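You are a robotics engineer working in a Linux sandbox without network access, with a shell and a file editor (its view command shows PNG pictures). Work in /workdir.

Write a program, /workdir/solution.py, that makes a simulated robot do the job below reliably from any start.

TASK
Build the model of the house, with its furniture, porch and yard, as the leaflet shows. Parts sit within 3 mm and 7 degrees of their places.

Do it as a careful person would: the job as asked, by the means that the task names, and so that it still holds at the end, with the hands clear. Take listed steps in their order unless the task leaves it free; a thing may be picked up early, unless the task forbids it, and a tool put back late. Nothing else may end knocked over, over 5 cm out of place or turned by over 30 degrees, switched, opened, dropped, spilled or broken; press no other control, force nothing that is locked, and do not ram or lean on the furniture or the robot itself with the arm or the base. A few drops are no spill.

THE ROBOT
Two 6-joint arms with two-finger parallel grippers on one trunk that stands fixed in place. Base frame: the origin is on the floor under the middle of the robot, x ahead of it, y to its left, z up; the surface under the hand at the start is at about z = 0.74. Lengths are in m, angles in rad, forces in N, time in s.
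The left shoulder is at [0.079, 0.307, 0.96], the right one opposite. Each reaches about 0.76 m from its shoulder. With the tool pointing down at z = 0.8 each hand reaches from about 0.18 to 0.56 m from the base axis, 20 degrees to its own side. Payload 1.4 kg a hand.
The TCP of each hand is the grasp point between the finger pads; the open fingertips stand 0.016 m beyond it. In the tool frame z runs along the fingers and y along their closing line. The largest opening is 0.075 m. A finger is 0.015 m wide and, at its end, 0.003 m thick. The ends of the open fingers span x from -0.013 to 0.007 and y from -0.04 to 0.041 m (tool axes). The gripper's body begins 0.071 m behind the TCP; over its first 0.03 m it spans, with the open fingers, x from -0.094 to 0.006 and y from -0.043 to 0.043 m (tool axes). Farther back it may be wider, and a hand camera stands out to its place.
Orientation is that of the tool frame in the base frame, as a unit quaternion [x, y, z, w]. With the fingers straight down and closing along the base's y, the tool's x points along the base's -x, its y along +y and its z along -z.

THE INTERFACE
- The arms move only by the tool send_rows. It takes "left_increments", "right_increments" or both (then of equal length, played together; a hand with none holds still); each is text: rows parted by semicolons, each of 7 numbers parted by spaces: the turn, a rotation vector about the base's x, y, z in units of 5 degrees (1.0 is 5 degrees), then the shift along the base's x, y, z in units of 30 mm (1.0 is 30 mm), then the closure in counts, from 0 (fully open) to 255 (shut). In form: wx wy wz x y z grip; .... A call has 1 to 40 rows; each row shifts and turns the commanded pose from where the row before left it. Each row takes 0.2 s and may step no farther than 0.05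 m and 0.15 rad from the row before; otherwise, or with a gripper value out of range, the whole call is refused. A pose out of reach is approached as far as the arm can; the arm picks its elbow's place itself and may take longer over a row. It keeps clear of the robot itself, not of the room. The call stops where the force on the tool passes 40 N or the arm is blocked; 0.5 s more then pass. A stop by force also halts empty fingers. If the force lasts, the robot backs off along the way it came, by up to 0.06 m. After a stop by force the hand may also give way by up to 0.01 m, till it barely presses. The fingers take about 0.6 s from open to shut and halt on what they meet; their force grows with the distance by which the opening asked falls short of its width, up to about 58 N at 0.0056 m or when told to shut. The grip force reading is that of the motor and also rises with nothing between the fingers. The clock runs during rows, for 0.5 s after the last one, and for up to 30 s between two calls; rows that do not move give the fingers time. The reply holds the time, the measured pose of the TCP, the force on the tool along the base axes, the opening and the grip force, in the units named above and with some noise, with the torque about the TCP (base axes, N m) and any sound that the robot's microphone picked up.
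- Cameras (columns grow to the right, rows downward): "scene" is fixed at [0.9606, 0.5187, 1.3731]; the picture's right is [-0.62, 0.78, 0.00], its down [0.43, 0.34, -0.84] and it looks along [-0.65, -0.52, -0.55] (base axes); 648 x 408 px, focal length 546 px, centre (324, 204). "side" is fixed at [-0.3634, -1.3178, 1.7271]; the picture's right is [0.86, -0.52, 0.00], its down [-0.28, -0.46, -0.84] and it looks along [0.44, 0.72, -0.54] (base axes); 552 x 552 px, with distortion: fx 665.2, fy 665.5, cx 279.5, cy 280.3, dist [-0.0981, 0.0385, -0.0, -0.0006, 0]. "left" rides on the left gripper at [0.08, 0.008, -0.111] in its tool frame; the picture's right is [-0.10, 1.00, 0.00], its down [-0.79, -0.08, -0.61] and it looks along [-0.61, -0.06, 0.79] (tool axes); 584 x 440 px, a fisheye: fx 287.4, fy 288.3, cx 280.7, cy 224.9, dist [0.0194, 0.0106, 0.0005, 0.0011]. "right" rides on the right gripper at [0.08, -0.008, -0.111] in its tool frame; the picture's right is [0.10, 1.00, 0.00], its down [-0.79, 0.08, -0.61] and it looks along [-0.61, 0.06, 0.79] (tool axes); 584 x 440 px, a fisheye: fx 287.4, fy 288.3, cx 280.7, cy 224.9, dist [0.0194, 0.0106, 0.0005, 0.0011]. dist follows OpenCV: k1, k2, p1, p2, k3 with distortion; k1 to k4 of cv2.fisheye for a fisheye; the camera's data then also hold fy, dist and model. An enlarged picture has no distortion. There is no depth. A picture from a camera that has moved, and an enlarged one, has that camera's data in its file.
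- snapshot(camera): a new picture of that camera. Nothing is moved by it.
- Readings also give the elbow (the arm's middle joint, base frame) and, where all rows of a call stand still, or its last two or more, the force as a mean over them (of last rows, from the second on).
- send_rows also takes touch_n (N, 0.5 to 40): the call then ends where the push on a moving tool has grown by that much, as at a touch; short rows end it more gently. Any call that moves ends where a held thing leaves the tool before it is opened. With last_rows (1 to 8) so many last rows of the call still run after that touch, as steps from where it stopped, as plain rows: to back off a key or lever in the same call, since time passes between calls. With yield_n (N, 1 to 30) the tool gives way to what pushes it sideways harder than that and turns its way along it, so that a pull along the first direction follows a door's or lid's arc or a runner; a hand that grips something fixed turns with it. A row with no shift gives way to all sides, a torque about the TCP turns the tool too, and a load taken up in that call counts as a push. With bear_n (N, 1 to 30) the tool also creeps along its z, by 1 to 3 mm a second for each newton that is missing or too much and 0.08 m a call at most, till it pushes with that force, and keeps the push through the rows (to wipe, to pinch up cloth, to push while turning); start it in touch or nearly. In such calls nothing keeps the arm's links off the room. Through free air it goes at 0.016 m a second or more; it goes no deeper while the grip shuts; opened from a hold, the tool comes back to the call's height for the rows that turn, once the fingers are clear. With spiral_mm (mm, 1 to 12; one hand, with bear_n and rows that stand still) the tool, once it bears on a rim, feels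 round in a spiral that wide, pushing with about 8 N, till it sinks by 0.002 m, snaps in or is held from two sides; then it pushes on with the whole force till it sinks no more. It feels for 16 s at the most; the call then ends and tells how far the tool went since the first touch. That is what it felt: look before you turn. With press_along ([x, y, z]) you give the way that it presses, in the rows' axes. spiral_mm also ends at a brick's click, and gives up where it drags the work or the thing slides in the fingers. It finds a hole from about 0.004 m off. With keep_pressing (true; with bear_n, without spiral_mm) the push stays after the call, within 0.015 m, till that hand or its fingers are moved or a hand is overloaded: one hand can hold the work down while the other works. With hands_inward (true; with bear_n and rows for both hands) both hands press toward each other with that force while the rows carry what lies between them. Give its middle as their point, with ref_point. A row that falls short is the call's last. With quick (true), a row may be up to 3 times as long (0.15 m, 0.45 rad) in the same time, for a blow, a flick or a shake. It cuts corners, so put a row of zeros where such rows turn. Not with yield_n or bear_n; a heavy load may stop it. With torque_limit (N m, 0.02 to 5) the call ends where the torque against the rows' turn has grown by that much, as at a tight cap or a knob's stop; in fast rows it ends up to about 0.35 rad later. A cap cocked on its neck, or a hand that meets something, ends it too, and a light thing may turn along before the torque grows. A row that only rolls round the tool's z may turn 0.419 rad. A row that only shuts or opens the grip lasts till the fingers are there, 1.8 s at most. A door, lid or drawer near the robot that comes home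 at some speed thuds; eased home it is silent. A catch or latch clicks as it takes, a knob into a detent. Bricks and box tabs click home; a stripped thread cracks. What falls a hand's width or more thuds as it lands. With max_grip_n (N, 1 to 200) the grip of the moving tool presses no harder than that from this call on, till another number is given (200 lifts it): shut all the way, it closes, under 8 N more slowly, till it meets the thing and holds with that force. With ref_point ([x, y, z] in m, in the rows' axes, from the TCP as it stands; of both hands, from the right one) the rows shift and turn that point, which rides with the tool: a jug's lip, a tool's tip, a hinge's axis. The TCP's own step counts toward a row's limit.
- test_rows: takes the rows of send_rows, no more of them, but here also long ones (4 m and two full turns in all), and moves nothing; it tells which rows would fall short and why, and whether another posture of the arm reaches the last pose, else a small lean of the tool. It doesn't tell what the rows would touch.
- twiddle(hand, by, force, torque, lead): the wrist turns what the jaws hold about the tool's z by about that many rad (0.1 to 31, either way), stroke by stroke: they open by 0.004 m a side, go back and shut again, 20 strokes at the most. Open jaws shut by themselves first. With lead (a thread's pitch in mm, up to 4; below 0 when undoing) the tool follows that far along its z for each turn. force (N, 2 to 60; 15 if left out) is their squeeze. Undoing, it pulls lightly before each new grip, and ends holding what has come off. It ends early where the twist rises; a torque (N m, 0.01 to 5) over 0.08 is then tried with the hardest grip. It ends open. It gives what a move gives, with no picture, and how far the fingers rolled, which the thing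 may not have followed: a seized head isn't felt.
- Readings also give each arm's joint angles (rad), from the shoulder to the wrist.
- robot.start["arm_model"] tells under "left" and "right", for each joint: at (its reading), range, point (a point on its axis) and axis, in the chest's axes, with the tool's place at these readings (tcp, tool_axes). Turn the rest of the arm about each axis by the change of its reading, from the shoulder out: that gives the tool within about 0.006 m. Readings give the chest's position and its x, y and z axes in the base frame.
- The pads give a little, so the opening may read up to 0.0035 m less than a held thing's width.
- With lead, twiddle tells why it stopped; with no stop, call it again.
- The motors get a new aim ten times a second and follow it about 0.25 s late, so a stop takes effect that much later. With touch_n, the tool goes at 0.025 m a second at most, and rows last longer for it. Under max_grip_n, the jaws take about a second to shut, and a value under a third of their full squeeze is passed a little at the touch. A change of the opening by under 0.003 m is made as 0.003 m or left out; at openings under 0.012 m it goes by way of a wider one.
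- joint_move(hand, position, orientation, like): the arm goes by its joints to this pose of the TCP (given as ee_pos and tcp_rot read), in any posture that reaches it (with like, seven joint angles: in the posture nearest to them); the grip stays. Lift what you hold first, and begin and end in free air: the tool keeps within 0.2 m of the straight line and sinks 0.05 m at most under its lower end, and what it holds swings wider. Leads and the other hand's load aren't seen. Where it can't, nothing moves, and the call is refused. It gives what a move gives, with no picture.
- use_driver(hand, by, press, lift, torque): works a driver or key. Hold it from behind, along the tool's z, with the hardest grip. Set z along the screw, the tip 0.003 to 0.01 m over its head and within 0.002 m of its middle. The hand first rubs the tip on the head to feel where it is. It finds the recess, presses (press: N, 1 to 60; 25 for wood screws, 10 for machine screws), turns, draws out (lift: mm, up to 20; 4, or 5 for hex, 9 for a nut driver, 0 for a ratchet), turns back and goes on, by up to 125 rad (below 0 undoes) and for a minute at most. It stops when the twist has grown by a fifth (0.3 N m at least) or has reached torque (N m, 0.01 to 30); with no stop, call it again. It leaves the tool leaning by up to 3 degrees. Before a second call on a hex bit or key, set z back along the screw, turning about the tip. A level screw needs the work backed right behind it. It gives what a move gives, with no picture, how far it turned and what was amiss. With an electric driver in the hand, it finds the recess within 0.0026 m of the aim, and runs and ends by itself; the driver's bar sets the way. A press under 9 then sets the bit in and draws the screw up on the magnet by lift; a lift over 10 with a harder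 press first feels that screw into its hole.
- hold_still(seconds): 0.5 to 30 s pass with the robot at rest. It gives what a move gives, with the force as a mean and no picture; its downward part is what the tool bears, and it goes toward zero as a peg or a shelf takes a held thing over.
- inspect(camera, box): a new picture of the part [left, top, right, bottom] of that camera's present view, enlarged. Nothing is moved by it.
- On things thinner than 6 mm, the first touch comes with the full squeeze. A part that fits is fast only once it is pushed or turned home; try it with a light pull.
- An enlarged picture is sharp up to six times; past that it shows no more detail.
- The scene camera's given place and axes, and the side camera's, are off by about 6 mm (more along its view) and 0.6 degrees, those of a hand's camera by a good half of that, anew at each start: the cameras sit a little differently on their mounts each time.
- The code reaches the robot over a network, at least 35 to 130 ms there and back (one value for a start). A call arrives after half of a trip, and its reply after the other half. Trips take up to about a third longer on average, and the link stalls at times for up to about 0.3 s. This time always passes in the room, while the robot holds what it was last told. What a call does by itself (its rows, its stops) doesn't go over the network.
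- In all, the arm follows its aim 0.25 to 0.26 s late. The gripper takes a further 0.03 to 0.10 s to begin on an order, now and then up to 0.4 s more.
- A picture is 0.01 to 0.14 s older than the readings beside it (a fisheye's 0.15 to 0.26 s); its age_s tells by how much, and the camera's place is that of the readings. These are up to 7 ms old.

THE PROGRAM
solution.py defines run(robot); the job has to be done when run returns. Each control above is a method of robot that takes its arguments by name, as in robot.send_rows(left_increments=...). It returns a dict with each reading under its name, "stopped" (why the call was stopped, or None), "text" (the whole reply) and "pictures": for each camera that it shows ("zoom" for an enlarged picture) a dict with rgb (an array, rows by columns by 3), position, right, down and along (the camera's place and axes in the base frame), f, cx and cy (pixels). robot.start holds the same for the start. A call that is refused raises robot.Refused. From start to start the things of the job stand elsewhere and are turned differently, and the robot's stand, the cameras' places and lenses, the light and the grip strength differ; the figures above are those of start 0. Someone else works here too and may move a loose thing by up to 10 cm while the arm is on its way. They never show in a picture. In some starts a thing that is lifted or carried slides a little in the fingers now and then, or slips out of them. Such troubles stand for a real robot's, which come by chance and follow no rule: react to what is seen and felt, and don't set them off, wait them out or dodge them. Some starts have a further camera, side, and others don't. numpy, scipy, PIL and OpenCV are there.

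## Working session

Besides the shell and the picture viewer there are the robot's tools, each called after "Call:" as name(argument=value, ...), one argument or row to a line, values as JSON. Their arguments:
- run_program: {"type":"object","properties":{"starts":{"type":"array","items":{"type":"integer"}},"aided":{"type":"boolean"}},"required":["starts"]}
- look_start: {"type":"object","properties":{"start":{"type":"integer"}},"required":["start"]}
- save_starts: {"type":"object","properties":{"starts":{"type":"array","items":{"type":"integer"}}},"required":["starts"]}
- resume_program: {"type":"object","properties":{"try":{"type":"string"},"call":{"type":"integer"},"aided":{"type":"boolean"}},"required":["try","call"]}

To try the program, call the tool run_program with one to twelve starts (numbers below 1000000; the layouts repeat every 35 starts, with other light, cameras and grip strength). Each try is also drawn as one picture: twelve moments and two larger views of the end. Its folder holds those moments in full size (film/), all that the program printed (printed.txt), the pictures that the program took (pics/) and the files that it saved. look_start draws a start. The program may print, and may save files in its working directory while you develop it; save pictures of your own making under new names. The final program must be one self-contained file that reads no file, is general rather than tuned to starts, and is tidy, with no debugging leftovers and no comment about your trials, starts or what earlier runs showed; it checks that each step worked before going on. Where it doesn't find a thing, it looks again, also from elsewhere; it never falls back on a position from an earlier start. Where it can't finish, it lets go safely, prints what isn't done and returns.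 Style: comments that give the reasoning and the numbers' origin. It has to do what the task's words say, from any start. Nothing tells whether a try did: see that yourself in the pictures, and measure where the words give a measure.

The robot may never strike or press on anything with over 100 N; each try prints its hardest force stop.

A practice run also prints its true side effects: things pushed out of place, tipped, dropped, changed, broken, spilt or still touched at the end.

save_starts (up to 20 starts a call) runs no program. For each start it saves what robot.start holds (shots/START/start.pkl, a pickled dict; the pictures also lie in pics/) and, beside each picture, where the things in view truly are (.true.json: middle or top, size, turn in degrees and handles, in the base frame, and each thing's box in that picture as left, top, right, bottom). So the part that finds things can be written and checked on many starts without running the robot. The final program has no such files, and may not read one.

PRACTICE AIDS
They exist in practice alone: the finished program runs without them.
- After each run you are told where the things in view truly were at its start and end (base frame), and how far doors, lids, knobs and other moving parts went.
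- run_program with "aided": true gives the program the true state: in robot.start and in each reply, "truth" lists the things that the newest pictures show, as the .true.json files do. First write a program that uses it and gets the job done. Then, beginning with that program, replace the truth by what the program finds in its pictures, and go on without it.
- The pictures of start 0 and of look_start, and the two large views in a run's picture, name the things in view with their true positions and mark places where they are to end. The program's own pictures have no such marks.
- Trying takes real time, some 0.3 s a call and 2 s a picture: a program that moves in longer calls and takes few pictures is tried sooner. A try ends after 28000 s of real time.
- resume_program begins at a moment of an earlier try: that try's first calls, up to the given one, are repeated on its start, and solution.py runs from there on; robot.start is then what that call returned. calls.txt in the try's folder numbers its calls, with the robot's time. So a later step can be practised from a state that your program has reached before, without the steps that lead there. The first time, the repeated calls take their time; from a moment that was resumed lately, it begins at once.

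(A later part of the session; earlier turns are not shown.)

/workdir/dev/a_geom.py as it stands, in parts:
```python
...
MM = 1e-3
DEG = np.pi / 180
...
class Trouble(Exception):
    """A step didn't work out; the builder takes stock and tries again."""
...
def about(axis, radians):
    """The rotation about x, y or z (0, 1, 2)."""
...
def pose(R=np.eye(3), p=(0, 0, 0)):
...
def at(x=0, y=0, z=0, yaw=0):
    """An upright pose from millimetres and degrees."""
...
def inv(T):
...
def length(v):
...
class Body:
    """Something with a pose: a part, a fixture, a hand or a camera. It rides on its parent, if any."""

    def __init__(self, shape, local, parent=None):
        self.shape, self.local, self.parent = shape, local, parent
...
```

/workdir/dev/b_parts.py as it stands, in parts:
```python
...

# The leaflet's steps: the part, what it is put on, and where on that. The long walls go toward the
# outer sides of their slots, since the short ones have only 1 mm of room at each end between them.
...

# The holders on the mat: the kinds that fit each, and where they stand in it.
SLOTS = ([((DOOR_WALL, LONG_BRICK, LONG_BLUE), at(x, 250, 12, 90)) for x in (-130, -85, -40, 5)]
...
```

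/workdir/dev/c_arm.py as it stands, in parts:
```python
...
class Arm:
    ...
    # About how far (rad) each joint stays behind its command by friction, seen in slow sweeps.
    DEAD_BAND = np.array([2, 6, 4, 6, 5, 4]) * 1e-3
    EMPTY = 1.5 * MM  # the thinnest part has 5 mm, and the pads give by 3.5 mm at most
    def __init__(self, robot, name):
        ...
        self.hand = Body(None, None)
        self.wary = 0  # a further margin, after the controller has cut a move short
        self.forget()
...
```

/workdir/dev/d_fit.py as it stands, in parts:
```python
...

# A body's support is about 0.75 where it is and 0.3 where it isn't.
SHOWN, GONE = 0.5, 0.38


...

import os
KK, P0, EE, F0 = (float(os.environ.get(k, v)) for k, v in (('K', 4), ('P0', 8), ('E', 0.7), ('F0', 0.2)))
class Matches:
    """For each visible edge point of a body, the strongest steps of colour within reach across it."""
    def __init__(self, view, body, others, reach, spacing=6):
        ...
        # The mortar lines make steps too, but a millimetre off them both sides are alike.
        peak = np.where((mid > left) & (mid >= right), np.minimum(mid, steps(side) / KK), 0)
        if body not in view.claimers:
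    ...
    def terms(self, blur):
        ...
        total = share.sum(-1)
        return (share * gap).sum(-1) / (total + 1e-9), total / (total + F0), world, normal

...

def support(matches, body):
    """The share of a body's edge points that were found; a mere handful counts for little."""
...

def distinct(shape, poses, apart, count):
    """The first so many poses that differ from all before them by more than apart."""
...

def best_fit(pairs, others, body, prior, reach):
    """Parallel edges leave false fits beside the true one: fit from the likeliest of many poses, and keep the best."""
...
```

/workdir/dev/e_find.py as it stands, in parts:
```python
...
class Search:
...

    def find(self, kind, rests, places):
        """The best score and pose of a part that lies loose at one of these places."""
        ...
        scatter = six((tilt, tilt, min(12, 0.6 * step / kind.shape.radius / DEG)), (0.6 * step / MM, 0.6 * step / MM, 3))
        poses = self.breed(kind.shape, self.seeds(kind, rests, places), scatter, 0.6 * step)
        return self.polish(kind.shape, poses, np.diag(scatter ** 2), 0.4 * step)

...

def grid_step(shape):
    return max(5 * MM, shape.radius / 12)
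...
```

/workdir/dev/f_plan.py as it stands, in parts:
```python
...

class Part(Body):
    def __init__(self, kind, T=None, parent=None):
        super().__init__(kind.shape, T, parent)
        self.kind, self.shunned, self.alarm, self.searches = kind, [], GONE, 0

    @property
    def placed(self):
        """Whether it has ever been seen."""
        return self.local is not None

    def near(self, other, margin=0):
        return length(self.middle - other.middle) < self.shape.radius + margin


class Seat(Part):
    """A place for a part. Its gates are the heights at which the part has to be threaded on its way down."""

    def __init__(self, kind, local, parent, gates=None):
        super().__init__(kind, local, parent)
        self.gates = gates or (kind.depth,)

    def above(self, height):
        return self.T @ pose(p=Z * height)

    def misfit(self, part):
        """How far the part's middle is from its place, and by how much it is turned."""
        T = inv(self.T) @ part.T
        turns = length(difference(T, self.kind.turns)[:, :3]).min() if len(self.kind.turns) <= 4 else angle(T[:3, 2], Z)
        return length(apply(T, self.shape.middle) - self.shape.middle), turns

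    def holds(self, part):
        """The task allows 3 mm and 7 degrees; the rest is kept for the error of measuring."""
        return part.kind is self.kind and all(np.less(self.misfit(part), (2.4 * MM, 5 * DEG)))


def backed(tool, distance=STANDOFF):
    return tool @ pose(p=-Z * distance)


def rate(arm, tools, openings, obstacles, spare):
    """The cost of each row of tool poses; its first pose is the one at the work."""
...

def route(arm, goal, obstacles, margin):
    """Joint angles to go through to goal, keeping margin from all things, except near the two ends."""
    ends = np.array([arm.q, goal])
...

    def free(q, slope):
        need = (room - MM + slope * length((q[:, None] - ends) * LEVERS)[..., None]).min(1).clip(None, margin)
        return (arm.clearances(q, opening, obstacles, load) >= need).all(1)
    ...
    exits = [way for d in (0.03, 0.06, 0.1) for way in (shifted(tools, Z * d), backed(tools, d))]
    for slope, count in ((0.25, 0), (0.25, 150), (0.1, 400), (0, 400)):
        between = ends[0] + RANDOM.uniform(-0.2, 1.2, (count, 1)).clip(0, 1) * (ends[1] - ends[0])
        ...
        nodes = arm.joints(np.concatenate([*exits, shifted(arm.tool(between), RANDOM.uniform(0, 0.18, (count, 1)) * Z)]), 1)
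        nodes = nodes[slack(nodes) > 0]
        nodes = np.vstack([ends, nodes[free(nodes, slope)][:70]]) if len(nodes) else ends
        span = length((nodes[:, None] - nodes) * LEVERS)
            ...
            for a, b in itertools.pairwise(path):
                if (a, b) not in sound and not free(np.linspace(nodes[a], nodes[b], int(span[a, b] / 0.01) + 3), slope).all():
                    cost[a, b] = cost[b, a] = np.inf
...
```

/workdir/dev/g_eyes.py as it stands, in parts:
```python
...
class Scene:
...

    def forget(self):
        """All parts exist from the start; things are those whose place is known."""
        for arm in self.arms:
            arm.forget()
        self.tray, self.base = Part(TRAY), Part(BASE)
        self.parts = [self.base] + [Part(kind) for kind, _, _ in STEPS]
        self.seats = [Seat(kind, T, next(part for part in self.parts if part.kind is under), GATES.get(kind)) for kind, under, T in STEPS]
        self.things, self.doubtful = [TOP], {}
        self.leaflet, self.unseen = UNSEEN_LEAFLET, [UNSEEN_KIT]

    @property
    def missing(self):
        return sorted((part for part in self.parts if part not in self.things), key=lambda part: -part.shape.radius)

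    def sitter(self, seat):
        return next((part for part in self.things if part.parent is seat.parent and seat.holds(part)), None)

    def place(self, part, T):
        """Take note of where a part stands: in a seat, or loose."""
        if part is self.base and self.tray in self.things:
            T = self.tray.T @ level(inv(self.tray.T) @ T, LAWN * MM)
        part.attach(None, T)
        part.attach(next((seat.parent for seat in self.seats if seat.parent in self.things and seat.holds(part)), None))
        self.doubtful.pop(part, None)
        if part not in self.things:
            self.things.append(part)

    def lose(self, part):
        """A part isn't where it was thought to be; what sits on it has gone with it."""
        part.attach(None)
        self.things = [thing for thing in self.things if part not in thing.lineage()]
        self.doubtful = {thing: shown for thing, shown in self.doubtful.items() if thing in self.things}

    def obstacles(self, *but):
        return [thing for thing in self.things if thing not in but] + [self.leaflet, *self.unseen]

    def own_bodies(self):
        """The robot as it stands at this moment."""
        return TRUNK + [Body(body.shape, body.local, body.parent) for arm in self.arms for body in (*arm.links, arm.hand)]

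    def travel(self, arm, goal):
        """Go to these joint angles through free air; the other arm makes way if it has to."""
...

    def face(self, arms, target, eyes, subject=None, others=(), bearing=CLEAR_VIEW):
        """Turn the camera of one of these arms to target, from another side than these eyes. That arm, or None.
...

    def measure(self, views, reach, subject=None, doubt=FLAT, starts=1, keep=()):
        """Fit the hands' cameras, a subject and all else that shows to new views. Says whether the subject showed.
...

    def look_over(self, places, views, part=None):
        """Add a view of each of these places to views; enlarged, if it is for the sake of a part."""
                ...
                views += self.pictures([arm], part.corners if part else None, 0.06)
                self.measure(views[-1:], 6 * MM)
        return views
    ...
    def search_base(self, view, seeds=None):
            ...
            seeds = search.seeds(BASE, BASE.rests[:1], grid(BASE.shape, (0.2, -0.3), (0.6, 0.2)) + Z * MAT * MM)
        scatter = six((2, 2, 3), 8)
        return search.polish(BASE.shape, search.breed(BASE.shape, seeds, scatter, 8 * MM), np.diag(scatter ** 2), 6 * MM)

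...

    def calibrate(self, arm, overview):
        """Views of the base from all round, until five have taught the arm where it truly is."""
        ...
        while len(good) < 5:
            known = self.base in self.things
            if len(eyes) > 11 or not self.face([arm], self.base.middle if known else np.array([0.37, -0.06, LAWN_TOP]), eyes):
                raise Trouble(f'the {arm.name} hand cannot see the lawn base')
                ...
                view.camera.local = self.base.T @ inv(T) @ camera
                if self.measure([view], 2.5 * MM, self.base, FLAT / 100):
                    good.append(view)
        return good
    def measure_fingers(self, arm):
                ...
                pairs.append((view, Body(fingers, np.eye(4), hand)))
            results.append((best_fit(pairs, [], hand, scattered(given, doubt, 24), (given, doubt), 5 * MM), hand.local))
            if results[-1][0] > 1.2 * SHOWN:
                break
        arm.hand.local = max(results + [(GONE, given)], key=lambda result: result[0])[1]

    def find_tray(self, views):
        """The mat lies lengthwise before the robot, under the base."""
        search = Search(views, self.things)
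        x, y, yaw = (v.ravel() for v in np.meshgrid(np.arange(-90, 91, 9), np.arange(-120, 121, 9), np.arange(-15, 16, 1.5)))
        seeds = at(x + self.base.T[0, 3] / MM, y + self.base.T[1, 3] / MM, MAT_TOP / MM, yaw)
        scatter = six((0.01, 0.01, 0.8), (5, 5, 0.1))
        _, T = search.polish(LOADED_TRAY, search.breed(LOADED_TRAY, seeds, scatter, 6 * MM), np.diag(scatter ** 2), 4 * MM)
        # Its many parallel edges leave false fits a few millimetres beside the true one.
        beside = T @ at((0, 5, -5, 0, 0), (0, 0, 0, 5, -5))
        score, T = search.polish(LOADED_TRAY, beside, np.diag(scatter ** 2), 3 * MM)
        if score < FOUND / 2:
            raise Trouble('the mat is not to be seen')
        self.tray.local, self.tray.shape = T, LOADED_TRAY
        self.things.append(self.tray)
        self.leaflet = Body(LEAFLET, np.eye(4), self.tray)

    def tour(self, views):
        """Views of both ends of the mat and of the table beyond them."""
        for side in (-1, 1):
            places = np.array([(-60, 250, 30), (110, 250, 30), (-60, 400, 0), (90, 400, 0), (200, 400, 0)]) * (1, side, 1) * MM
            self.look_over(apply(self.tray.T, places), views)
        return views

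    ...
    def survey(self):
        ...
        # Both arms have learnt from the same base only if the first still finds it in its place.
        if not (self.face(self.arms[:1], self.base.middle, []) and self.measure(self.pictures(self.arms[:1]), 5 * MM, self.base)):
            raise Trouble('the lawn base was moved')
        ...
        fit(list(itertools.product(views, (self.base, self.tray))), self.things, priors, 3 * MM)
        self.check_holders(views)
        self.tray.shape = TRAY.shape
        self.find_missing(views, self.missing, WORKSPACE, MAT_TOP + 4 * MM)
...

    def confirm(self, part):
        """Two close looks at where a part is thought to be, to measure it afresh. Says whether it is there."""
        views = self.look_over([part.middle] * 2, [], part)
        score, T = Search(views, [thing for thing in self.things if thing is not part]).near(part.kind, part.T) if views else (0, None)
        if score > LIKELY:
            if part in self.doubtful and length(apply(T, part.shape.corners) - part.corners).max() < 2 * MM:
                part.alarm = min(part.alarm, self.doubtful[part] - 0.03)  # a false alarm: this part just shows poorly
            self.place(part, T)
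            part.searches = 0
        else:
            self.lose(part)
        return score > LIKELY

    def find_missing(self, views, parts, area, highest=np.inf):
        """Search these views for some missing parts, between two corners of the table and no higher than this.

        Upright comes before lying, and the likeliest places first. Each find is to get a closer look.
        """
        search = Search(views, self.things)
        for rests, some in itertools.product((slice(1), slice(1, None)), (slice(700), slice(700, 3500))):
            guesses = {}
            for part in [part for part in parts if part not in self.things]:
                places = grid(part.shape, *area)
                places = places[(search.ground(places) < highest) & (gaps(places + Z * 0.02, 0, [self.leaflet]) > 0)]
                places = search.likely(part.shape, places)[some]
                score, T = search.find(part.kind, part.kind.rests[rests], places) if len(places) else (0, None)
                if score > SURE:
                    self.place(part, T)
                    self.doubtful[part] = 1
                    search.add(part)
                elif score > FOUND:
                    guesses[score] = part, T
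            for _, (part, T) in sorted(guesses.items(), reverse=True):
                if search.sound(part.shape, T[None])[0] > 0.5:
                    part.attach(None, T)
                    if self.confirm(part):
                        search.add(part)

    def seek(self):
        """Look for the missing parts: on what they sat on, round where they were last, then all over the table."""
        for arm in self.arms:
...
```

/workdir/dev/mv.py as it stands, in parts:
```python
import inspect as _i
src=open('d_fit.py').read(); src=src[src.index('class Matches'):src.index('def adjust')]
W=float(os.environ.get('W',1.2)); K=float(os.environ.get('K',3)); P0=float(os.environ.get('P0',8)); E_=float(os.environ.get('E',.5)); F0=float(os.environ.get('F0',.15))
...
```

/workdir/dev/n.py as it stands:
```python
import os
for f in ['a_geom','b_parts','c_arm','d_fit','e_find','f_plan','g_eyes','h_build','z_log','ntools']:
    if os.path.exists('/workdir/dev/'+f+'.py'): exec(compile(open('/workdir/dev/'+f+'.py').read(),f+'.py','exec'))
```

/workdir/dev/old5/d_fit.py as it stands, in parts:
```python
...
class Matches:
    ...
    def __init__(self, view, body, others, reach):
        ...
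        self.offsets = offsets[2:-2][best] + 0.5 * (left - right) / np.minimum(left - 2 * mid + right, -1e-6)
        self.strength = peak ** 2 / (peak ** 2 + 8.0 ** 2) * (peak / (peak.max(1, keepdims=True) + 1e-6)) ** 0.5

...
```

View /workdir/v/a.png

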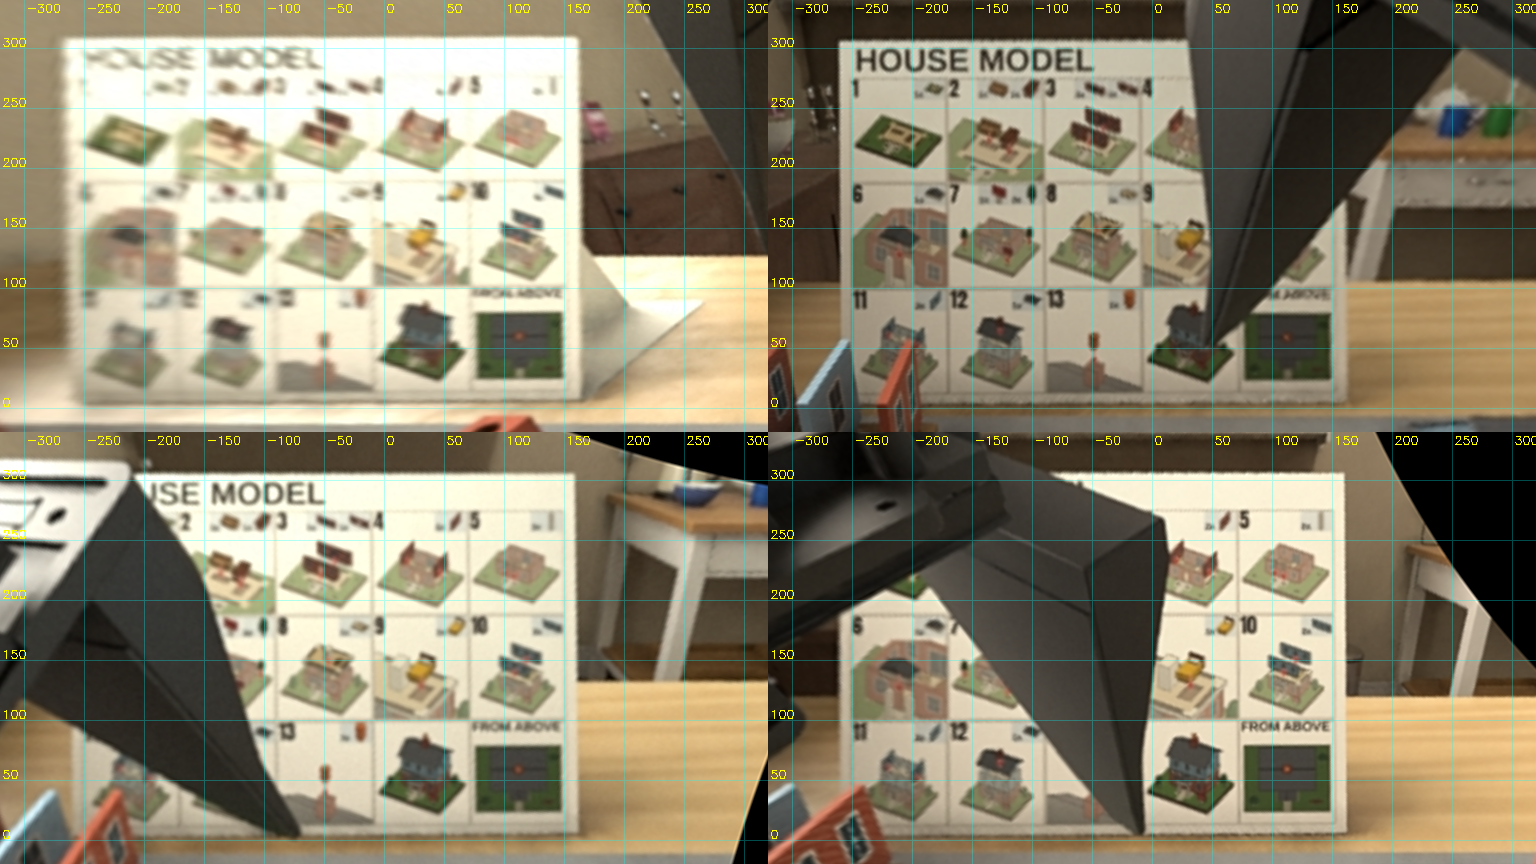

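```bash
cd /workdir/dev; python3 - <<'E'
from ed import *
between('b_parts.py',"# The leaflet leans back",None,'''# The leaflet is an A3 sheet with five panels in each of three rows; it leans back beyond the mat's far edge.
SHEET = Shape([box((0, 1), 420, (0, 297), 'white')],
              [line for y in np.linspace(-200, 200, 6) for line in outline([(0, y, 8), (0, y, 269)], -X, False)]
              + [line for z in np.linspace(8, 269, 4) for line in outline([(0, -200, z), (0, 200, z)], -X, False)])
SHEET_LEAN = pose(about(1, 30 * DEG))


def leaflet_shape(spare):
    """The sheet and its stand, with this much room to spare at each end."""
    return Shape([Solid([(x, y, z) for y in (-210 - spare, 210 + spare) for x, z in ((-12, 0), (145, 272), (250, 272), (250, 0))])])
''')
E
cat > w4.py <<'E'
exec(open('n.py').read().replace("'g_eyes','h_build','z_log'","'g_eyes','h_build','z_log'"))
for F in sorted(glob.glob('/workdir/runs/02*/rec/find1.pkl'))+sorted(glob.glob('/workdir/runs/01[6-9]*/rec/find1.pkl')):
    F=F[:-14]
    if F[-10:-7]=='022': continue
    try: sc,a=load(F,'find1')
    except Exception as e: print(F,repr(e)[:50]); continue
    t=time.time(); search=Search(a[0],sc.things)
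    x,y,yaw=(v.ravel() for v in np.meshgrid(np.arange(190,250,10),np.arange(-150,151,10),np.arange(-6,7,2)))
    scatter=six((.01,.5,1),(6,6,1))
    s,T=search.polish(SHEET,search.breed(SHEET,sc.tray.T@at(x,y,-MAT,yaw)@SHEET_LEAN,scatter,7*MM),np.diag(scatter**2),5*MM)
    print(F[-12:],'%.2f'%s,p6(inv(sc.tray.T)@T),p6(sc.tray.T),'%.1fs'%(time.time()-t))
E
sed -i 's/^SHEET_LEAN = .*/&\nLEAFLET = SHEET/' b_parts.py; python3 w4.py; sed -i '/^LEAFLET = SHEET/d' b_parts.py
```

```text
s/020_start0 0.32 (223.6 -85.2 -3.6 yaw -4.9 lean 28.4) (326.2 -63.2 749.4 yaw 0.3 lean 0.0) 6.4s
s/020_start5 0.29 (216.6 48.5 -3.8 yaw 0.6 lean 30.3) (371.1 -105.4 749.2 yaw 0.6 lean 0.1) 5.9s
s/020_start6 0.29 (224.9 -11.2 -4.2 yaw -5.9 lean 29.9) (327.2 -62.7 749.4 yaw -2.4 lean 0.0) 5.9s
s/023_start0 0.31 (223.0 -85.1 -3.3 yaw -5.2 lean 29.9) (323.7 -65.8 749.5 yaw 0.4 lean 0.0) 6.0s
s/023_start5 0.27 (216.7 48.5 -4.0 yaw 0.7 lean 30.3) (368.9 -107.7 749.2 yaw 0.7 lean 0.1) 5.8s
s/023_start6 0.29 (224.2 -11.3 -3.4 yaw -6.1 lean 30.0) (365.8 -57.2 749.3 yaw -1.5 lean 0.1) 5.7s
s/023_start9 0.35 (223.0 54.0 -11.1 yaw -4.3 lean 29.3) (371.0 -102.7 749.3 yaw -1.1 lean 0.1) 4.6s
```

```bash
cd /workdir/dev; python3 - <<'E'
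from ed import *
between('g_eyes.py',"    def find_tray(self, views):","    def tour(self",'''    def find_tray(self, views):
        """The mat lies lengthwise before the robot, under the base."""
        search = Search(views, self.things)
        seeds = pose(p=self.base.T[:3, 3] - Z * LAWN * MM) @ lattice(np.arange(-90, 91, 9), np.arange(-120, 121, 9), np.arange(-15, 16, 1.5))
        scatter = six((0.01, 0.01, 0.8), (5, 5, 0.1))
        _, T = search.best(LOADED_TRAY, seeds, scatter, 6 * MM)
        # Its many parallel edges leave false fits a few millimetres beside the true one.
        beside = T @ at((0, 5, -5, 0, 0), (0, 0, 0, 5, -5))
        score, T = search.polish(LOADED_TRAY, beside, np.diag(scatter ** 2), 3 * MM)
        if score < FOUND / 2:
            raise Trouble('the mat is not to be seen')
        self.tray.local, self.tray.shape, self.tray.lost = T, LOADED_TRAY, False
        self.leaflet = Body(leaflet_shape(110), at(205, 0, -MAT), self.tray)

    def find_leaflet(self, views):
        """If it can't be made out, the hands go on keeping off all the room where it might stand."""
        seeds = self.leaflet.T @ lattice(np.arange(-15, 50, 10), np.arange(-150, 151, 10), np.arange(-10, 11, 2)) @ SHEET_LEAN
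        score, T = Search(views, self.things).best(SHEET, seeds, six((0.01, 0.5, 1), (6, 6, 1)), 7 * MM)
        if score > FOUND:
            self.leaflet = Body(leaflet_shape(10), level(T, TABLE_TOP))

''')
sub('g_eyes.py',"        self.check_holders(views)\n        self.tray.shape","        self.find_leaflet(views)\n        self.check_holders(views)\n        self.tray.shape")
sub('g_eyes.py',"""        scatter = six((2, 2, 3), 8)
        return search.polish(BASE.shape, search.breed(BASE.shape, seeds, scatter, 8 * MM), np.diag(scatter ** 2), 6 * MM)""","""        return search.best(BASE.shape, seeds, six((2, 2, 3), 8), 8 * MM)""")
sub('e_find.py',"    def find(self, kind, rests, places):",'''    def best(self, shape, seeds, scatter, blur):
        return self.polish(shape, self.breed(shape, seeds, scatter, blur), np.diag(scatter ** 2), 0.7 * blur)

    def find(self, kind, rests, places):''')
sub('e_find.py',"""        poses = self.breed(kind.shape, self.seeds(kind, rests, places), scatter, 0.6 * step)
        return self.polish(kind.shape, poses, np.diag(scatter ** 2), 0.4 * step)""","""        return self.best(kind.shape, self.seeds(kind, rests, places), scatter, 0.6 * step)""")
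sub('e_find.py',"def grid_step(shape):",'''def lattice(xs, ys, yaws):
    x, y, yaw = (v.ravel() for v in np.meshgrid(xs, ys, yaws))
    return at(x, y, 0, yaw)


def grid_step(shape):''')
E
sed -i 's/^SHEET_LEAN = .*/&\nLEAFLET = Shape([Solid([(x, y, z) for y in (-330, 310) for x, z in ((195, -MAT), (300, 280), (450, 280), (450, -MAT))])])/' b_parts.py
cat > w4.py <<'E'
exec(open('n.py').read())
for F,n,which in (('023_start0',246,1),('023_start0',1041,1),('023_start0',1069,1)):
    b=load('/workdir/runs/'+F,'s%04d'%n); arm=b.arms[which]
    obs=b.obstacles(arm.load)+arm.other.bodies()
    print(F,n,'q',arm.q,'other',arm.other.q,'load',arm.load and name_of(arm.load),'wary',arm.wary,p6(arm.hand.T),p6(arm.other.hand.T))
    for o in obs+[None]:
        c=arm.clearances(np.array([arm.q,PARKED]),arm.opening,[o] if o else [],arm.cargo)/MM
        if o is None or (c<c0-.1).any() if 'c0' in dir() else True: pass
    c0=arm.clearances(np.array([arm.q,PARKED]),arm.opening,[],arm.cargo)/MM; print(' none',c0.ravel())
    for k,o in enumerate(obs):
        c=arm.clearances(np.array([arm.q,PARKED]),arm.opening,[o],arm.cargo)/MM
        if (c<np.minimum(c0-.1,20)).any(): print('  ',k-len(obs),name_of(o),c.ravel())
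    ok=0;t=time.time()
    for k in range(4):
        try: r=route(arm,PARKED,obs,MARGIN); ok+=1
        except NoWay: pass
    print(' ok',ok,time.time()-t)
E
python3 w4.py
```

```text
023_start0 246 q [ 1.508 -0.429  2.464  0.808  2.311  1.037] other [ 0.977  0.731  1.243  1.119  1.578 -0.595] load None wary 0 (128.4 -100.2 932.3 yaw -159.0 lean 132.0) (314.2 -43.5 870.0 yaw 86.6 lean 179.1)
 none [40. 40. 40. 40.]
 ok 2 11.752564430236816
023_start0 1041 q [ 0.674  0.656  1.268  1.204  1.429 -0.782] other [-0.607 -0.065  1.857  1.307  1.576 -0.005] load upper_flo wary 0.0 (370.1 -52.0 898.2 yaw -94.2 lean 170.5) (234.8 404.9 984.9 yaw -148.9 lean 177.7)
 none [40. 40. 40. 40.]
   -27 doorway_w [ 8.395 40.    40.    40.   ]
   -25 long_bric [ 7.202 40.    40.    40.   ]
   -24 short_bri [ 8.266 40.    40.    40.   ]
   -22 short_bri [ 7.478 40.    40.    40.   ]
   -15 porch_roo [ 9.127 40.    40.    40.   ]
   -13 bed [-2.094 40.    40.    40.   ]
 ok 2 9.854690551757812
023_start0 1069 q [ 0.14  -0.04   2.515  0.798  1.742  1.689] other [-0.6   -0.07   1.873  1.285  1.56  -0.002] load upper_flo wary 0.0 (233.0 -271.0 826.6 yaw 93.5 lean 169.9) (238.4 402.4 981.6 yaw -149.1 lean 176.6)
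 none [13.045 22.655 40.    40.   ]
   -13 bed [-2.094 22.655 40.    40.   ]
 ok 0 7.21907114982605
```

```bash
cd /workdir/dev; python3 - <<'E'
from ed import *
# ---------- a_geom
sub('a_geom.py','''    """Something with a pose: a part, a fixture, a hand or a camera. It rides on its parent, if any."""
''','''    """Something with a pose: a part, a fixture, a hand or a camera. It rides on its parent, if any."""
    lost = False  # whether it isn't known where it is
''')
# ---------- b_parts
between('b_parts.py',"# The leaflet's steps","# The holders on the mat",'''# The leaflet's steps: the part, what it is put on, and where on that. A long wall's -y points out of the house.
STEPS = ((SOFA, BASE, at(-28, 40)), (TABLE, BASE, at(32, 28)),
         (DOOR_WALL, BASE, at(0, -24)), (LONG_BRICK, BASE, at(0, 80, 0, 180)),
         (SHORT_BRICK, BASE, at(72, 28, 0, 90)), (SHORT_BRICK, BASE, at(-72, 28, 0, -90)),
         (COLUMN, BASE, at(-19, -52)), (COLUMN, BASE, at(19, -52)), (PORCH, BASE, at(0, -52, 49.6)),
         (SIGN, BASE, at(88, -70)), (TREE, BASE, at(-101, -66)), (TREE, BASE, at(108, 62)),
         (FLOOR, BASE, at(0, 28, 62)), (BED, FLOOR, at(42, 0, 11)),
         (LONG_BLUE, FLOOR, at(0, -52, 11)), (LONG_BLUE, FLOOR, at(0, 52, 11, 180)),
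         (SHORT_BLUE, FLOOR, at(72, 0, 11, 90)), (SHORT_BLUE, FLOOR, at(-72, 0, 11, -90)),
         (ROOF, FLOOR, at(0, 0, 73)), (POT, ROOF, at(0, 0, 71.5)))

# A short wall goes down between the long ones before its tab comes to the slot. It has only 1 mm
# of room at each end there, so the long ones are set toward the outer sides of their slots.
GATES = dict.fromkeys((SHORT_BRICK, SHORT_BLUE), (62 * MM, PEG * MM))
BIAS = dict.fromkeys((DOOR_WALL, LONG_BRICK, LONG_BLUE), at(y=-0.6))

''')
# ---------- c_arm
sub('c_arm.py',"np.array([2, 6, 4, 6, 5, 4]) * 1e-3","np.array([1.5, 5.5, 3, 4.5, 3.5, 3]) * 1e-3")
sub('c_arm.py',"        self.wary = 0  #","        self.trail = [self.q]  # the corners of its last ways\n        self.wary = 0  #")
# ---------- d_fit
sub('d_fit.py','''# A body's support is about 0.75 where it is and 0.3 where it isn't.
SHOWN, GONE = 0.5, 0.38
''','''# A body's support, the share of its edges that are found, is about 0.7 where it is and 0.25 where it isn't.
PLAIN, SHOWN, UNTOLD, GONE = 0.62, 0.47, 0.42, 0.31
''')
between('d_fit.py',"import os\nKK","class Matches:","")
sub('d_fit.py',"steps(side) / KK","steps(side) / 4"); sub('d_fit.py',"P0 ** 2","8.0 ** 2"); sub('d_fit.py',"** EE","** 0.7"); sub('d_fit.py',"total + F0","total + 0.2")
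between('d_fit.py',"def support(matches, body):","def distinct",'''def support(matches, body=None):
    """The share of the edge points (of this body) that were found. A mere handful leaves it untold."""
    own = [m for m in matches if body in (None, m.body)]
    return (sum(m.support() for m in own) + 20 * UNTOLD) / (sum(m.count for m in own) + 20)


''')
between('d_fit.py',"def best_fit(",None,'''def best_fit(pairs, others, body, covariance):
    """Fit a body that may be off by this much, or, if it doesn't show plainly there, by more. Its support.

    Parallel edges leave false fits beside the true one, so the fits start from the likeliest of many poses.
    """
    shape, T, results = pairs[0][1].shape, body.local, []
    for doubt in (covariance, 6 * covariance):
        body.local, poses = T, scattered(T, doubt, 1000)
        reach = max(5 * MM, np.percentile(length(apply(poses, shape.corners) - apply(T, shape.corners)).max(1), 80))
        matches = [m for m in (Matches(view, seen, others, reach, 14) for view, seen in pairs) if m.count > 3]
        for blur, count in ((reach / 6, 50), (reach / 10, 5)):
            body.local = poses
            votes = sum((m.terms(blur)[1].sum(-1) for m in matches), np.zeros(len(poses)))
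            best = distinct(shape, poses[np.argsort(-votes)], 2 * MM, count)
            poses = np.concatenate([scattered(start, doubt / 12, 14) for start in best])
        for body.local in (T, *best):
            shown = support(fit(pairs, others, {body: (T, doubt)}, 2.5 * MM)[0])
            # Of two fits that show about equally well, the nearer one is the likelier.
            off = difference(body.local, T)
            results.append((shown - 0.02 * np.sqrt(off @ np.linalg.solve(covariance, off)), shown, body.local))
        _, shown, body.local = max(results, key=lambda result: result[0])
        if shown > PLAIN:
            break
    return shown
''')
# ---------- f_plan
between('f_plan.py',"class Part(Body):","def backed(",'''class Part(Body):
    def __init__(self, kind, T=None, parent=None):
        super().__init__(kind.shape, T, parent)
        self.kind, self.lost = kind, T is None
        self.shunned = []  # the grasps that have failed on it
        self.alarm = GONE  # the support below which it is doubted
        self.searches = self.reseats = 0

    @property
    def placed(self):
        """Whether it has ever been seen."""
        return self.local is not None

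    @property
    def seated(self):
        return isinstance(self.parent, Part)

    def near(self, other, margin=0):
        return length(self.middle - other.middle) < self.shape.radius + margin


class Seat(Part):
    """A place for a part. Its gates are the heights at which the part has to be threaded on its way down."""

    def __init__(self, kind, local, parent, gates=None, below=None):
        super().__init__(kind, local, parent)
        self.gates, self.below = gates or (kind.depth,), below  # below is the seat of what it is on

    def above(self, height):
        return self.T @ pose(p=Z * height)

    @property
    def ideal(self):
        """Where it would be if what it is on had no play."""
        return self.below.ideal @ self.local if self.below else self.T

    def way_round(self, part):
        turns = self.kind.turns
        return turns[length(difference(inv(self.T) @ part.T, turns)[:, :3]).argmin()]

    def misfit(self, part):
        """How far the part's middle is from its ideal place, and by how much it is turned."""
        T, turned = inv(self.ideal) @ part.T, inv(self.T @ self.way_round(part)) @ part.T
        turns = length(difference(turned, np.eye(4))[:3]) if len(self.kind.turns) <= 4 else angle(T[:3, 2], Z)
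        return length(apply(T, self.shape.middle) - self.shape.middle), turns

    def holds(self, part):
        """Whether the part is down in it, whatever it makes of the play."""
        *aside, height = apply(inv(self.T), part.T[:3, 3])
        return part.kind is self.kind and np.hypot(*aside) < 4.5 * MM and abs(height) < 3 * MM and self.misfit(part)[1] < 9 * DEG

    def true(self, part):
        """The task allows 3 mm and 7 degrees. Some is kept for the error of measuring, and for the play of what the floor carries."""
        return all(np.less(self.misfit(part), ((1.4 if self.kind is FLOOR else 2.4) * MM, 5 * DEG)))


''')
sub('f_plan.py','''    def free(q, slope):
        need = (room - MM + slope * length((q[:, None] - ends) * LEVERS)[..., None]).min(1).clip(None, margin)''','''    def free(q):
        need = (room - MM + slope * length((q[:, None] - ends) * LEVERS)[..., None]).min(1).clip(None, margin)''')
sub('f_plan.py',"def route(arm, goal, obstacles, margin):","def route(arm, goal, obstacles):")
sub('f_plan.py','"""Joint angles to go through to goal, keeping margin from all things, except near the two ends."""','"""Joint angles to go through to goal, keeping a margin from all things, except near the two ends."""')
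sub('f_plan.py',"for slope, count in ((0.25, 0), (0.25, 150), (0.1, 400), (0, 400)):","for slope, count, margin in ((0.25, 0, MARGIN), (0.25, 150, MARGIN), (0.1, 400, MARGIN), (0.05, 400, MARGIN / 2), (0, 400, MARGIN / 3)):")
sub('f_plan.py',"""        nodes = nodes[slack(nodes) > 0]
        nodes = np.vstack([ends, nodes[free(nodes, slope)][:70]]) if len(nodes) else ends""","""        nodes = np.vstack([arm.trail[-8 if count else -1:], nodes[slack(nodes) > 0]])
        nodes = np.vstack([ends, nodes[free(nodes)][:70]])""")
sub('f_plan.py',"int(span[a, b] / 0.01) + 3), slope).all()","int(span[a, b] / 0.01) + 3)).all()")
E
python3 - <<'E'
from ed import *
f='g_eyes.py'
between(f,"    def forget(self):","    def own_bodies",'''    def forget(self):
        """All parts exist from the start, though it isn't known where."""
        for arm in self.arms:
            arm.forget()
        self.tray, self.base = Part(TRAY), Part(BASE)
        self.parts, self.seats = [self.base] + [Part(kind) for kind, _, _ in STEPS], []
        for kind, under, T in STEPS:
            self.seats.append(Seat(kind, T, next(part for part in self.parts if part.kind is under), GATES.get(kind),
                                   next((seat for seat in self.seats if seat.kind is under), None)))
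        self.doubts, self.leaflet, self.unseen = {}, UNSEEN_LEAFLET, [UNSEEN_KIT]

    @property
    def things(self):
        """All whose place is known. What sits on a lost part has gone with it."""
        return [thing for thing in (TOP, self.tray, *self.parts) if not any(body.lost for body in thing.lineage())]

    @property
    def missing(self):
        return sorted((part for part in self.parts if part.lost), key=lambda part: -part.shape.radius)

    @property
    def doubtful(self):
        """The things that didn't show where they should, or may have been pushed."""
        return [thing for thing in self.things if thing in self.doubts]

    def riders(self, part):
        """The part and all that sits on it."""
        return [rider for rider in self.parts if part in rider.lineage() and (rider is part or not rider.lost)]

    def whole(self, part):
        """The part and all that sits on it as one kind, to be searched for."""
        pieces = [(inv(part.T) @ rider.T, rider.shape) for rider in self.riders(part) if rider is not part]
        if not pieces:
            return part.kind
        solids = [Solid(apply(T, solid.corners) / MM, solid.colour) for T, shape in pieces for solid in shape.solids]
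        lines = [np.r_[apply(T, line[:2]), line[2:] @ T[:3, :3].T]
                 for T, shape in [(np.eye(4), part.shape), *pieces] for line in shape.edges[shape.painted]]
        return Kind(part.kind.name, Shape(part.shape.solids + solids, lines, part.shape.patches), 1, [])

    def sitter(self, seat):
        return next((part for part in self.things if part.parent is seat.parent and part.kind is seat.kind and seat.holds(part)), None)

    def place(self, part, T):
        """Take note of where a part stands: in a seat, or loose."""
        if part is self.base and not self.tray.lost:
            T = self.tray.T @ level(inv(self.tray.T) @ T, LAWN * MM)
        part.attach(None, T)
        part.attach(next((seat.parent for seat in self.seats if seat.kind is part.kind and seat.parent in self.things and seat.holds(part)), None))
        part.lost = False
        for rider in self.riders(part):
            self.doubts.pop(rider, None)

    def obstacles(self, *but):
        bodies = [thing for thing in self.things if thing not in but] + [self.leaflet, *self.unseen]
        if self.base.placed and (self.base.lost or self.base in self.doubts):
            # The house may stand anywhere within 10 cm of where it stood.
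            top = max(rider.corners[:, 2].max() for rider in self.riders(self.base))
            bodies.append(Body(Shape([box(460, 400, (700, top / MM))]), level(self.base.T, 0)))
        return bodies

''')
between(f,"    def travel(self","    def face(",'''    def go(self, arm, goal):
        """Go to these joint angles through free air."""
        for q in route(arm, goal, self.obstacles(arm.load) + arm.other.bodies()):
            arm.trail.append(arm.q)
            arm.follow([q])

    def park(self, arm):
        if not arm.parked:
            self.go(arm, PARKED)

    def travel(self, arm, goal):
        """As go, but the other arm makes way if it has to."""
        ahead = np.linspace(arm.q, goal, 12)[1:]
        if not arm.other.load and arm.clearance(ahead, WIDEST, arm.other.bodies(), arm.cargo).min() < MARGIN:
            self.park(arm.other)
        self.go(arm, goal)

''')
between(f,"    def measure(self","    def look_over(",'''    def refit(self, views, part, doubt):
        """Fit a part that may be this far off to views whose cameras are known. Its support."""
        things = self.things
        for view in views:
            view.claim([thing for thing in things[1:] if thing is not part], things)
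        return best_fit([(view, part) for view in views], things, part, doubt) if views else UNTOLD

    def measure(self, views, subject=None, doubt=None, keep=(), reach=3 * MM):
        """Fit the hands' cameras, a subject and all else that shows to new views. Says whether the subject showed.

        The arms learn from it. Bystanders may give a little, but only those in keep stay so; if they
        don't show where they should, they are noted as doubtful.
        """
        arms, things = [arm for arm in self.arms if any(view.camera is arm.camera for view in views)], self.things
        bystanders = [thing for thing in things[1:] if thing is not subject]
        priors = {thing: (thing.local, FLAT if thing in (self.tray, self.base) else SEATED if thing.seated else LOOSE) for thing in bystanders}
        priors |= {arm.camera: arm.calibration.predict()[:2] for arm in arms}
        pairs = list(itertools.product(views, bystanders))
        for view in views:
            view.claim([], [])
        # First the cameras, so that it is known which edges are the bystanders'.
        matches, covariances = fit(pairs, things, priors, reach)
        if subject:
            priors[subject] = subject.local, doubt
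            self.refit(views, subject, doubt)
            matches, covariances = fit([(m.view, m.body) for m in matches] + [(view, subject) for view in views], things, priors, 1.5 * MM)
        shown = not subject or support(matches, subject) > SHOWN
        self.doubts |= {thing: support(matches, thing) for thing in bystanders if thing is not self.tray and support(matches, thing) < thing.alarm}
        sound = shown and self.base not in self.doubts
        for body, (local, _) in priors.items():
            if not (shown if body is subject else sound) or (body in bystanders and body not in (self.tray, self.base, *keep)):
                body.local = local
        for arm in arms if sound else ():
            arm.calibration.learn(arm.camera.local, covariances[arm.camera])
        return shown

''')
sub(f,"self.measure(views[-1:], 6 * MM)","self.measure(views[-1:], reach=6 * MM)")
sub(f,"            known = self.base in self.things\n","            known = not self.base.lost\n")
sub(f,"""                if self.measure([view], 2.5 * MM, self.base, FLAT / 100):
""","""                if self.sees_base([view], 2.5 * MM):
""")
sub(f,"self.measure(self.pictures(self.arms[:1]), 5 * MM, self.base))","self.sees_base(self.pictures(self.arms[:1]), 5 * MM))")
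sub(f,"    def calibrate(self",'''    def sees_base(self, views, reach):
        """Measure while the base is all that is known, and so fixes the frame. Says whether it showed."""
        T, self.base.alarm = self.base.T, SHOWN
        self.measure(views, reach=reach)
        self.base.local, self.base.alarm = T, GONE
        return self.doubts.pop(self.base, None) is None

    def calibrate(self''')
sub(f,"best_fit(pairs, [], hand, scattered(given, doubt, 24), (given, doubt), 5 * MM)","best_fit(pairs, [], hand, doubt)")
sub(f,"results[-1][0] > 1.2 * SHOWN","results[-1][0] > 0.9 * PLAIN")
sub(f,"results + [(GONE, given)]","results + [(1.1 * GONE, given)]")
between(f,"    def confirm(self",None,'''    def confirm(self, part):
        """Two close looks at where a part is thought to be, to measure it afresh. Says whether it is there."""
        views, before = self.look_over([part.middle] * 2, [], part), part.T
        others = [thing for thing in self.things if part not in thing.lineage()]
        score, T = Search(views, others).near(self.whole(part), before) if views else (0, before)
        there = score > LIKELY
        if part.seated and not part.lost:
            # In the house a part may be hidden or in deep shade. So it stays unless its edges are missing, or show better elsewhere.
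            stays, local = self.refit(views, part, 4 * SEATED), part.local
            part.attach(part.parent, T)
            if not there or self.refit(views, part, SEATED) < stays + 0.08:
                part.local, there = local, stays > GONE + 0.04
            T = part.T
        part.lost = not there
        if there:
            if part in self.doubts and length(apply(T, part.shape.corners) - apply(before, part.shape.corners)).max() < 2 * MM:
                part.alarm = min(part.alarm, self.doubts[part] - 0.03)  # a false alarm: this part just shows poorly
            self.place(part, T)
            part.searches = 0
        return there

    def find_missing(self, views, parts, area, highest=np.inf):
        """Search these views for some missing parts, between two corners of the table and no higher than this.

        Upright comes before lying, and the likeliest places first. Each find is to get a closer look.
        """
        search = Search(views, self.things)
        for rests, some in itertools.product((slice(1), slice(1, None)), (slice(700), slice(700, 3500))):
            guesses = {}
            for part in [part for part in parts if part.lost and (rests.stop or part is not self.base)]:
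                kind = self.whole(part)
                places = grid(kind.shape, *area)
                places = places[(search.ground(places) < highest) & (gaps(places + Z * 0.02, 0, [self.leaflet]) > 0)]
                places = search.likely(kind.shape, places)[some]
                score, T = search.find(kind, kind.rests[rests], places) if len(places) else (0, None)
                if score > FOUND and np.all((T[:2, 3] > WORKSPACE[0]) & (T[:2, 3] < WORKSPACE[1])):
                    guesses[score] = part, T
            for score, (part, T) in sorted(guesses.items(), reverse=True):
                if search.sound(part.shape, T[None])[0] > 0.5:
                    was = part.parent, part.local
                    part.attach(None, T)
                    if score > SURE and was[1] is None:
                        self.place(part, T)
                        self.doubts[part] = 1
                    elif not self.confirm(part):
                        part.parent, part.local = was
                        continue
                    for rider in self.riders(part):
                        search.add(rider)

    def seek(self):
        """Look for the missing parts round where they were last, then all over the table."""
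        self.unseen = [UNSEEN_KIT]
        try:
            for arm in self.arms:
                self.park(arm)
            for part in self.missing:
                part.searches += 1
                if part.placed and part.lost:
                    middle = np.r_[part.middle[:2], MAT_TOP].clip((*WORKSPACE[0], 0), (*WORKSPACE[1], 1))
                    # Things are moved by up to 10 cm, and bounce about as far.
                    views = self.look_over(middle + np.array([(1, 1, 0), (-1, -1, 0), (1, -1, 0), (-1, 1, 0)]) * 0.04, [])
                    self.find_missing(views, [part], middle[:2] + np.array([[-0.14], [0.14]]))
            if self.missing:
                views = self.tour(self.look_over(apply(self.tray.T, np.array([(0, -100, 0), (0, 100, 0)] * 2) * MM), []))
                self.find_missing(views, self.missing, WORKSPACE)
        finally:
            self.unseen = []
        for part in self.missing:
            if part.seated:  # it is nowhere else, so it is still in its seat and only shows poorly
                self.place(part, part.T)
                part.alarm = 0

    def inspect(self):
        """Look the house over from all round, and measure all that shows of it afresh."""
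        house = self.riders(self.base)[1:]
        views = self.look_over([np.mean([part.middle for part in house], 0)] * 5, [])
        for part in house if self.base not in self.doubts else ():
            local, shown = part.local, self.refit(views, part, spread(1.5, 1))
            if shown > SHOWN + 0.05:
                self.place(part, part.T)
            else:
                part.local = local
            if shown < part.alarm + 0.04 or not part.seated:
                self.doubts[part] = 1
''')
E
grep -n "doubtful\|self.lose\|things.append" g_eyes.py h_build.py
```

```text
g_eyes.py:50:    def doubtful(self):
g_eyes.py:168:        don't show where they should, they are noted as doubtful.
h_build.py:55:                self.doubtful[part] = 1
h_build.py:57:        if not giver and any(thing.near(part, 0.05) for thing in self.doubtful):
h_build.py:70:                self.doubtful[part] = 1
h_build.py:119:        if any(thing.near(seat, 0.05) for thing in self.doubtful):
h_build.py:150:            self.doubtful[part] = 1
h_build.py:246:            self.doubtful[fitting[0]] = 1
h_build.py:256:            self.lose(part)
h_build.py:260:                self.doubtful[thing] = 1
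h_build.py:266:        doubtful = [part for part in self.doubtful if part is not self.held]
h_build.py:269:        if doubtful:
h_build.py:270:            self.confirm(max(doubtful, key=lambda part: part.shape.radius))
```

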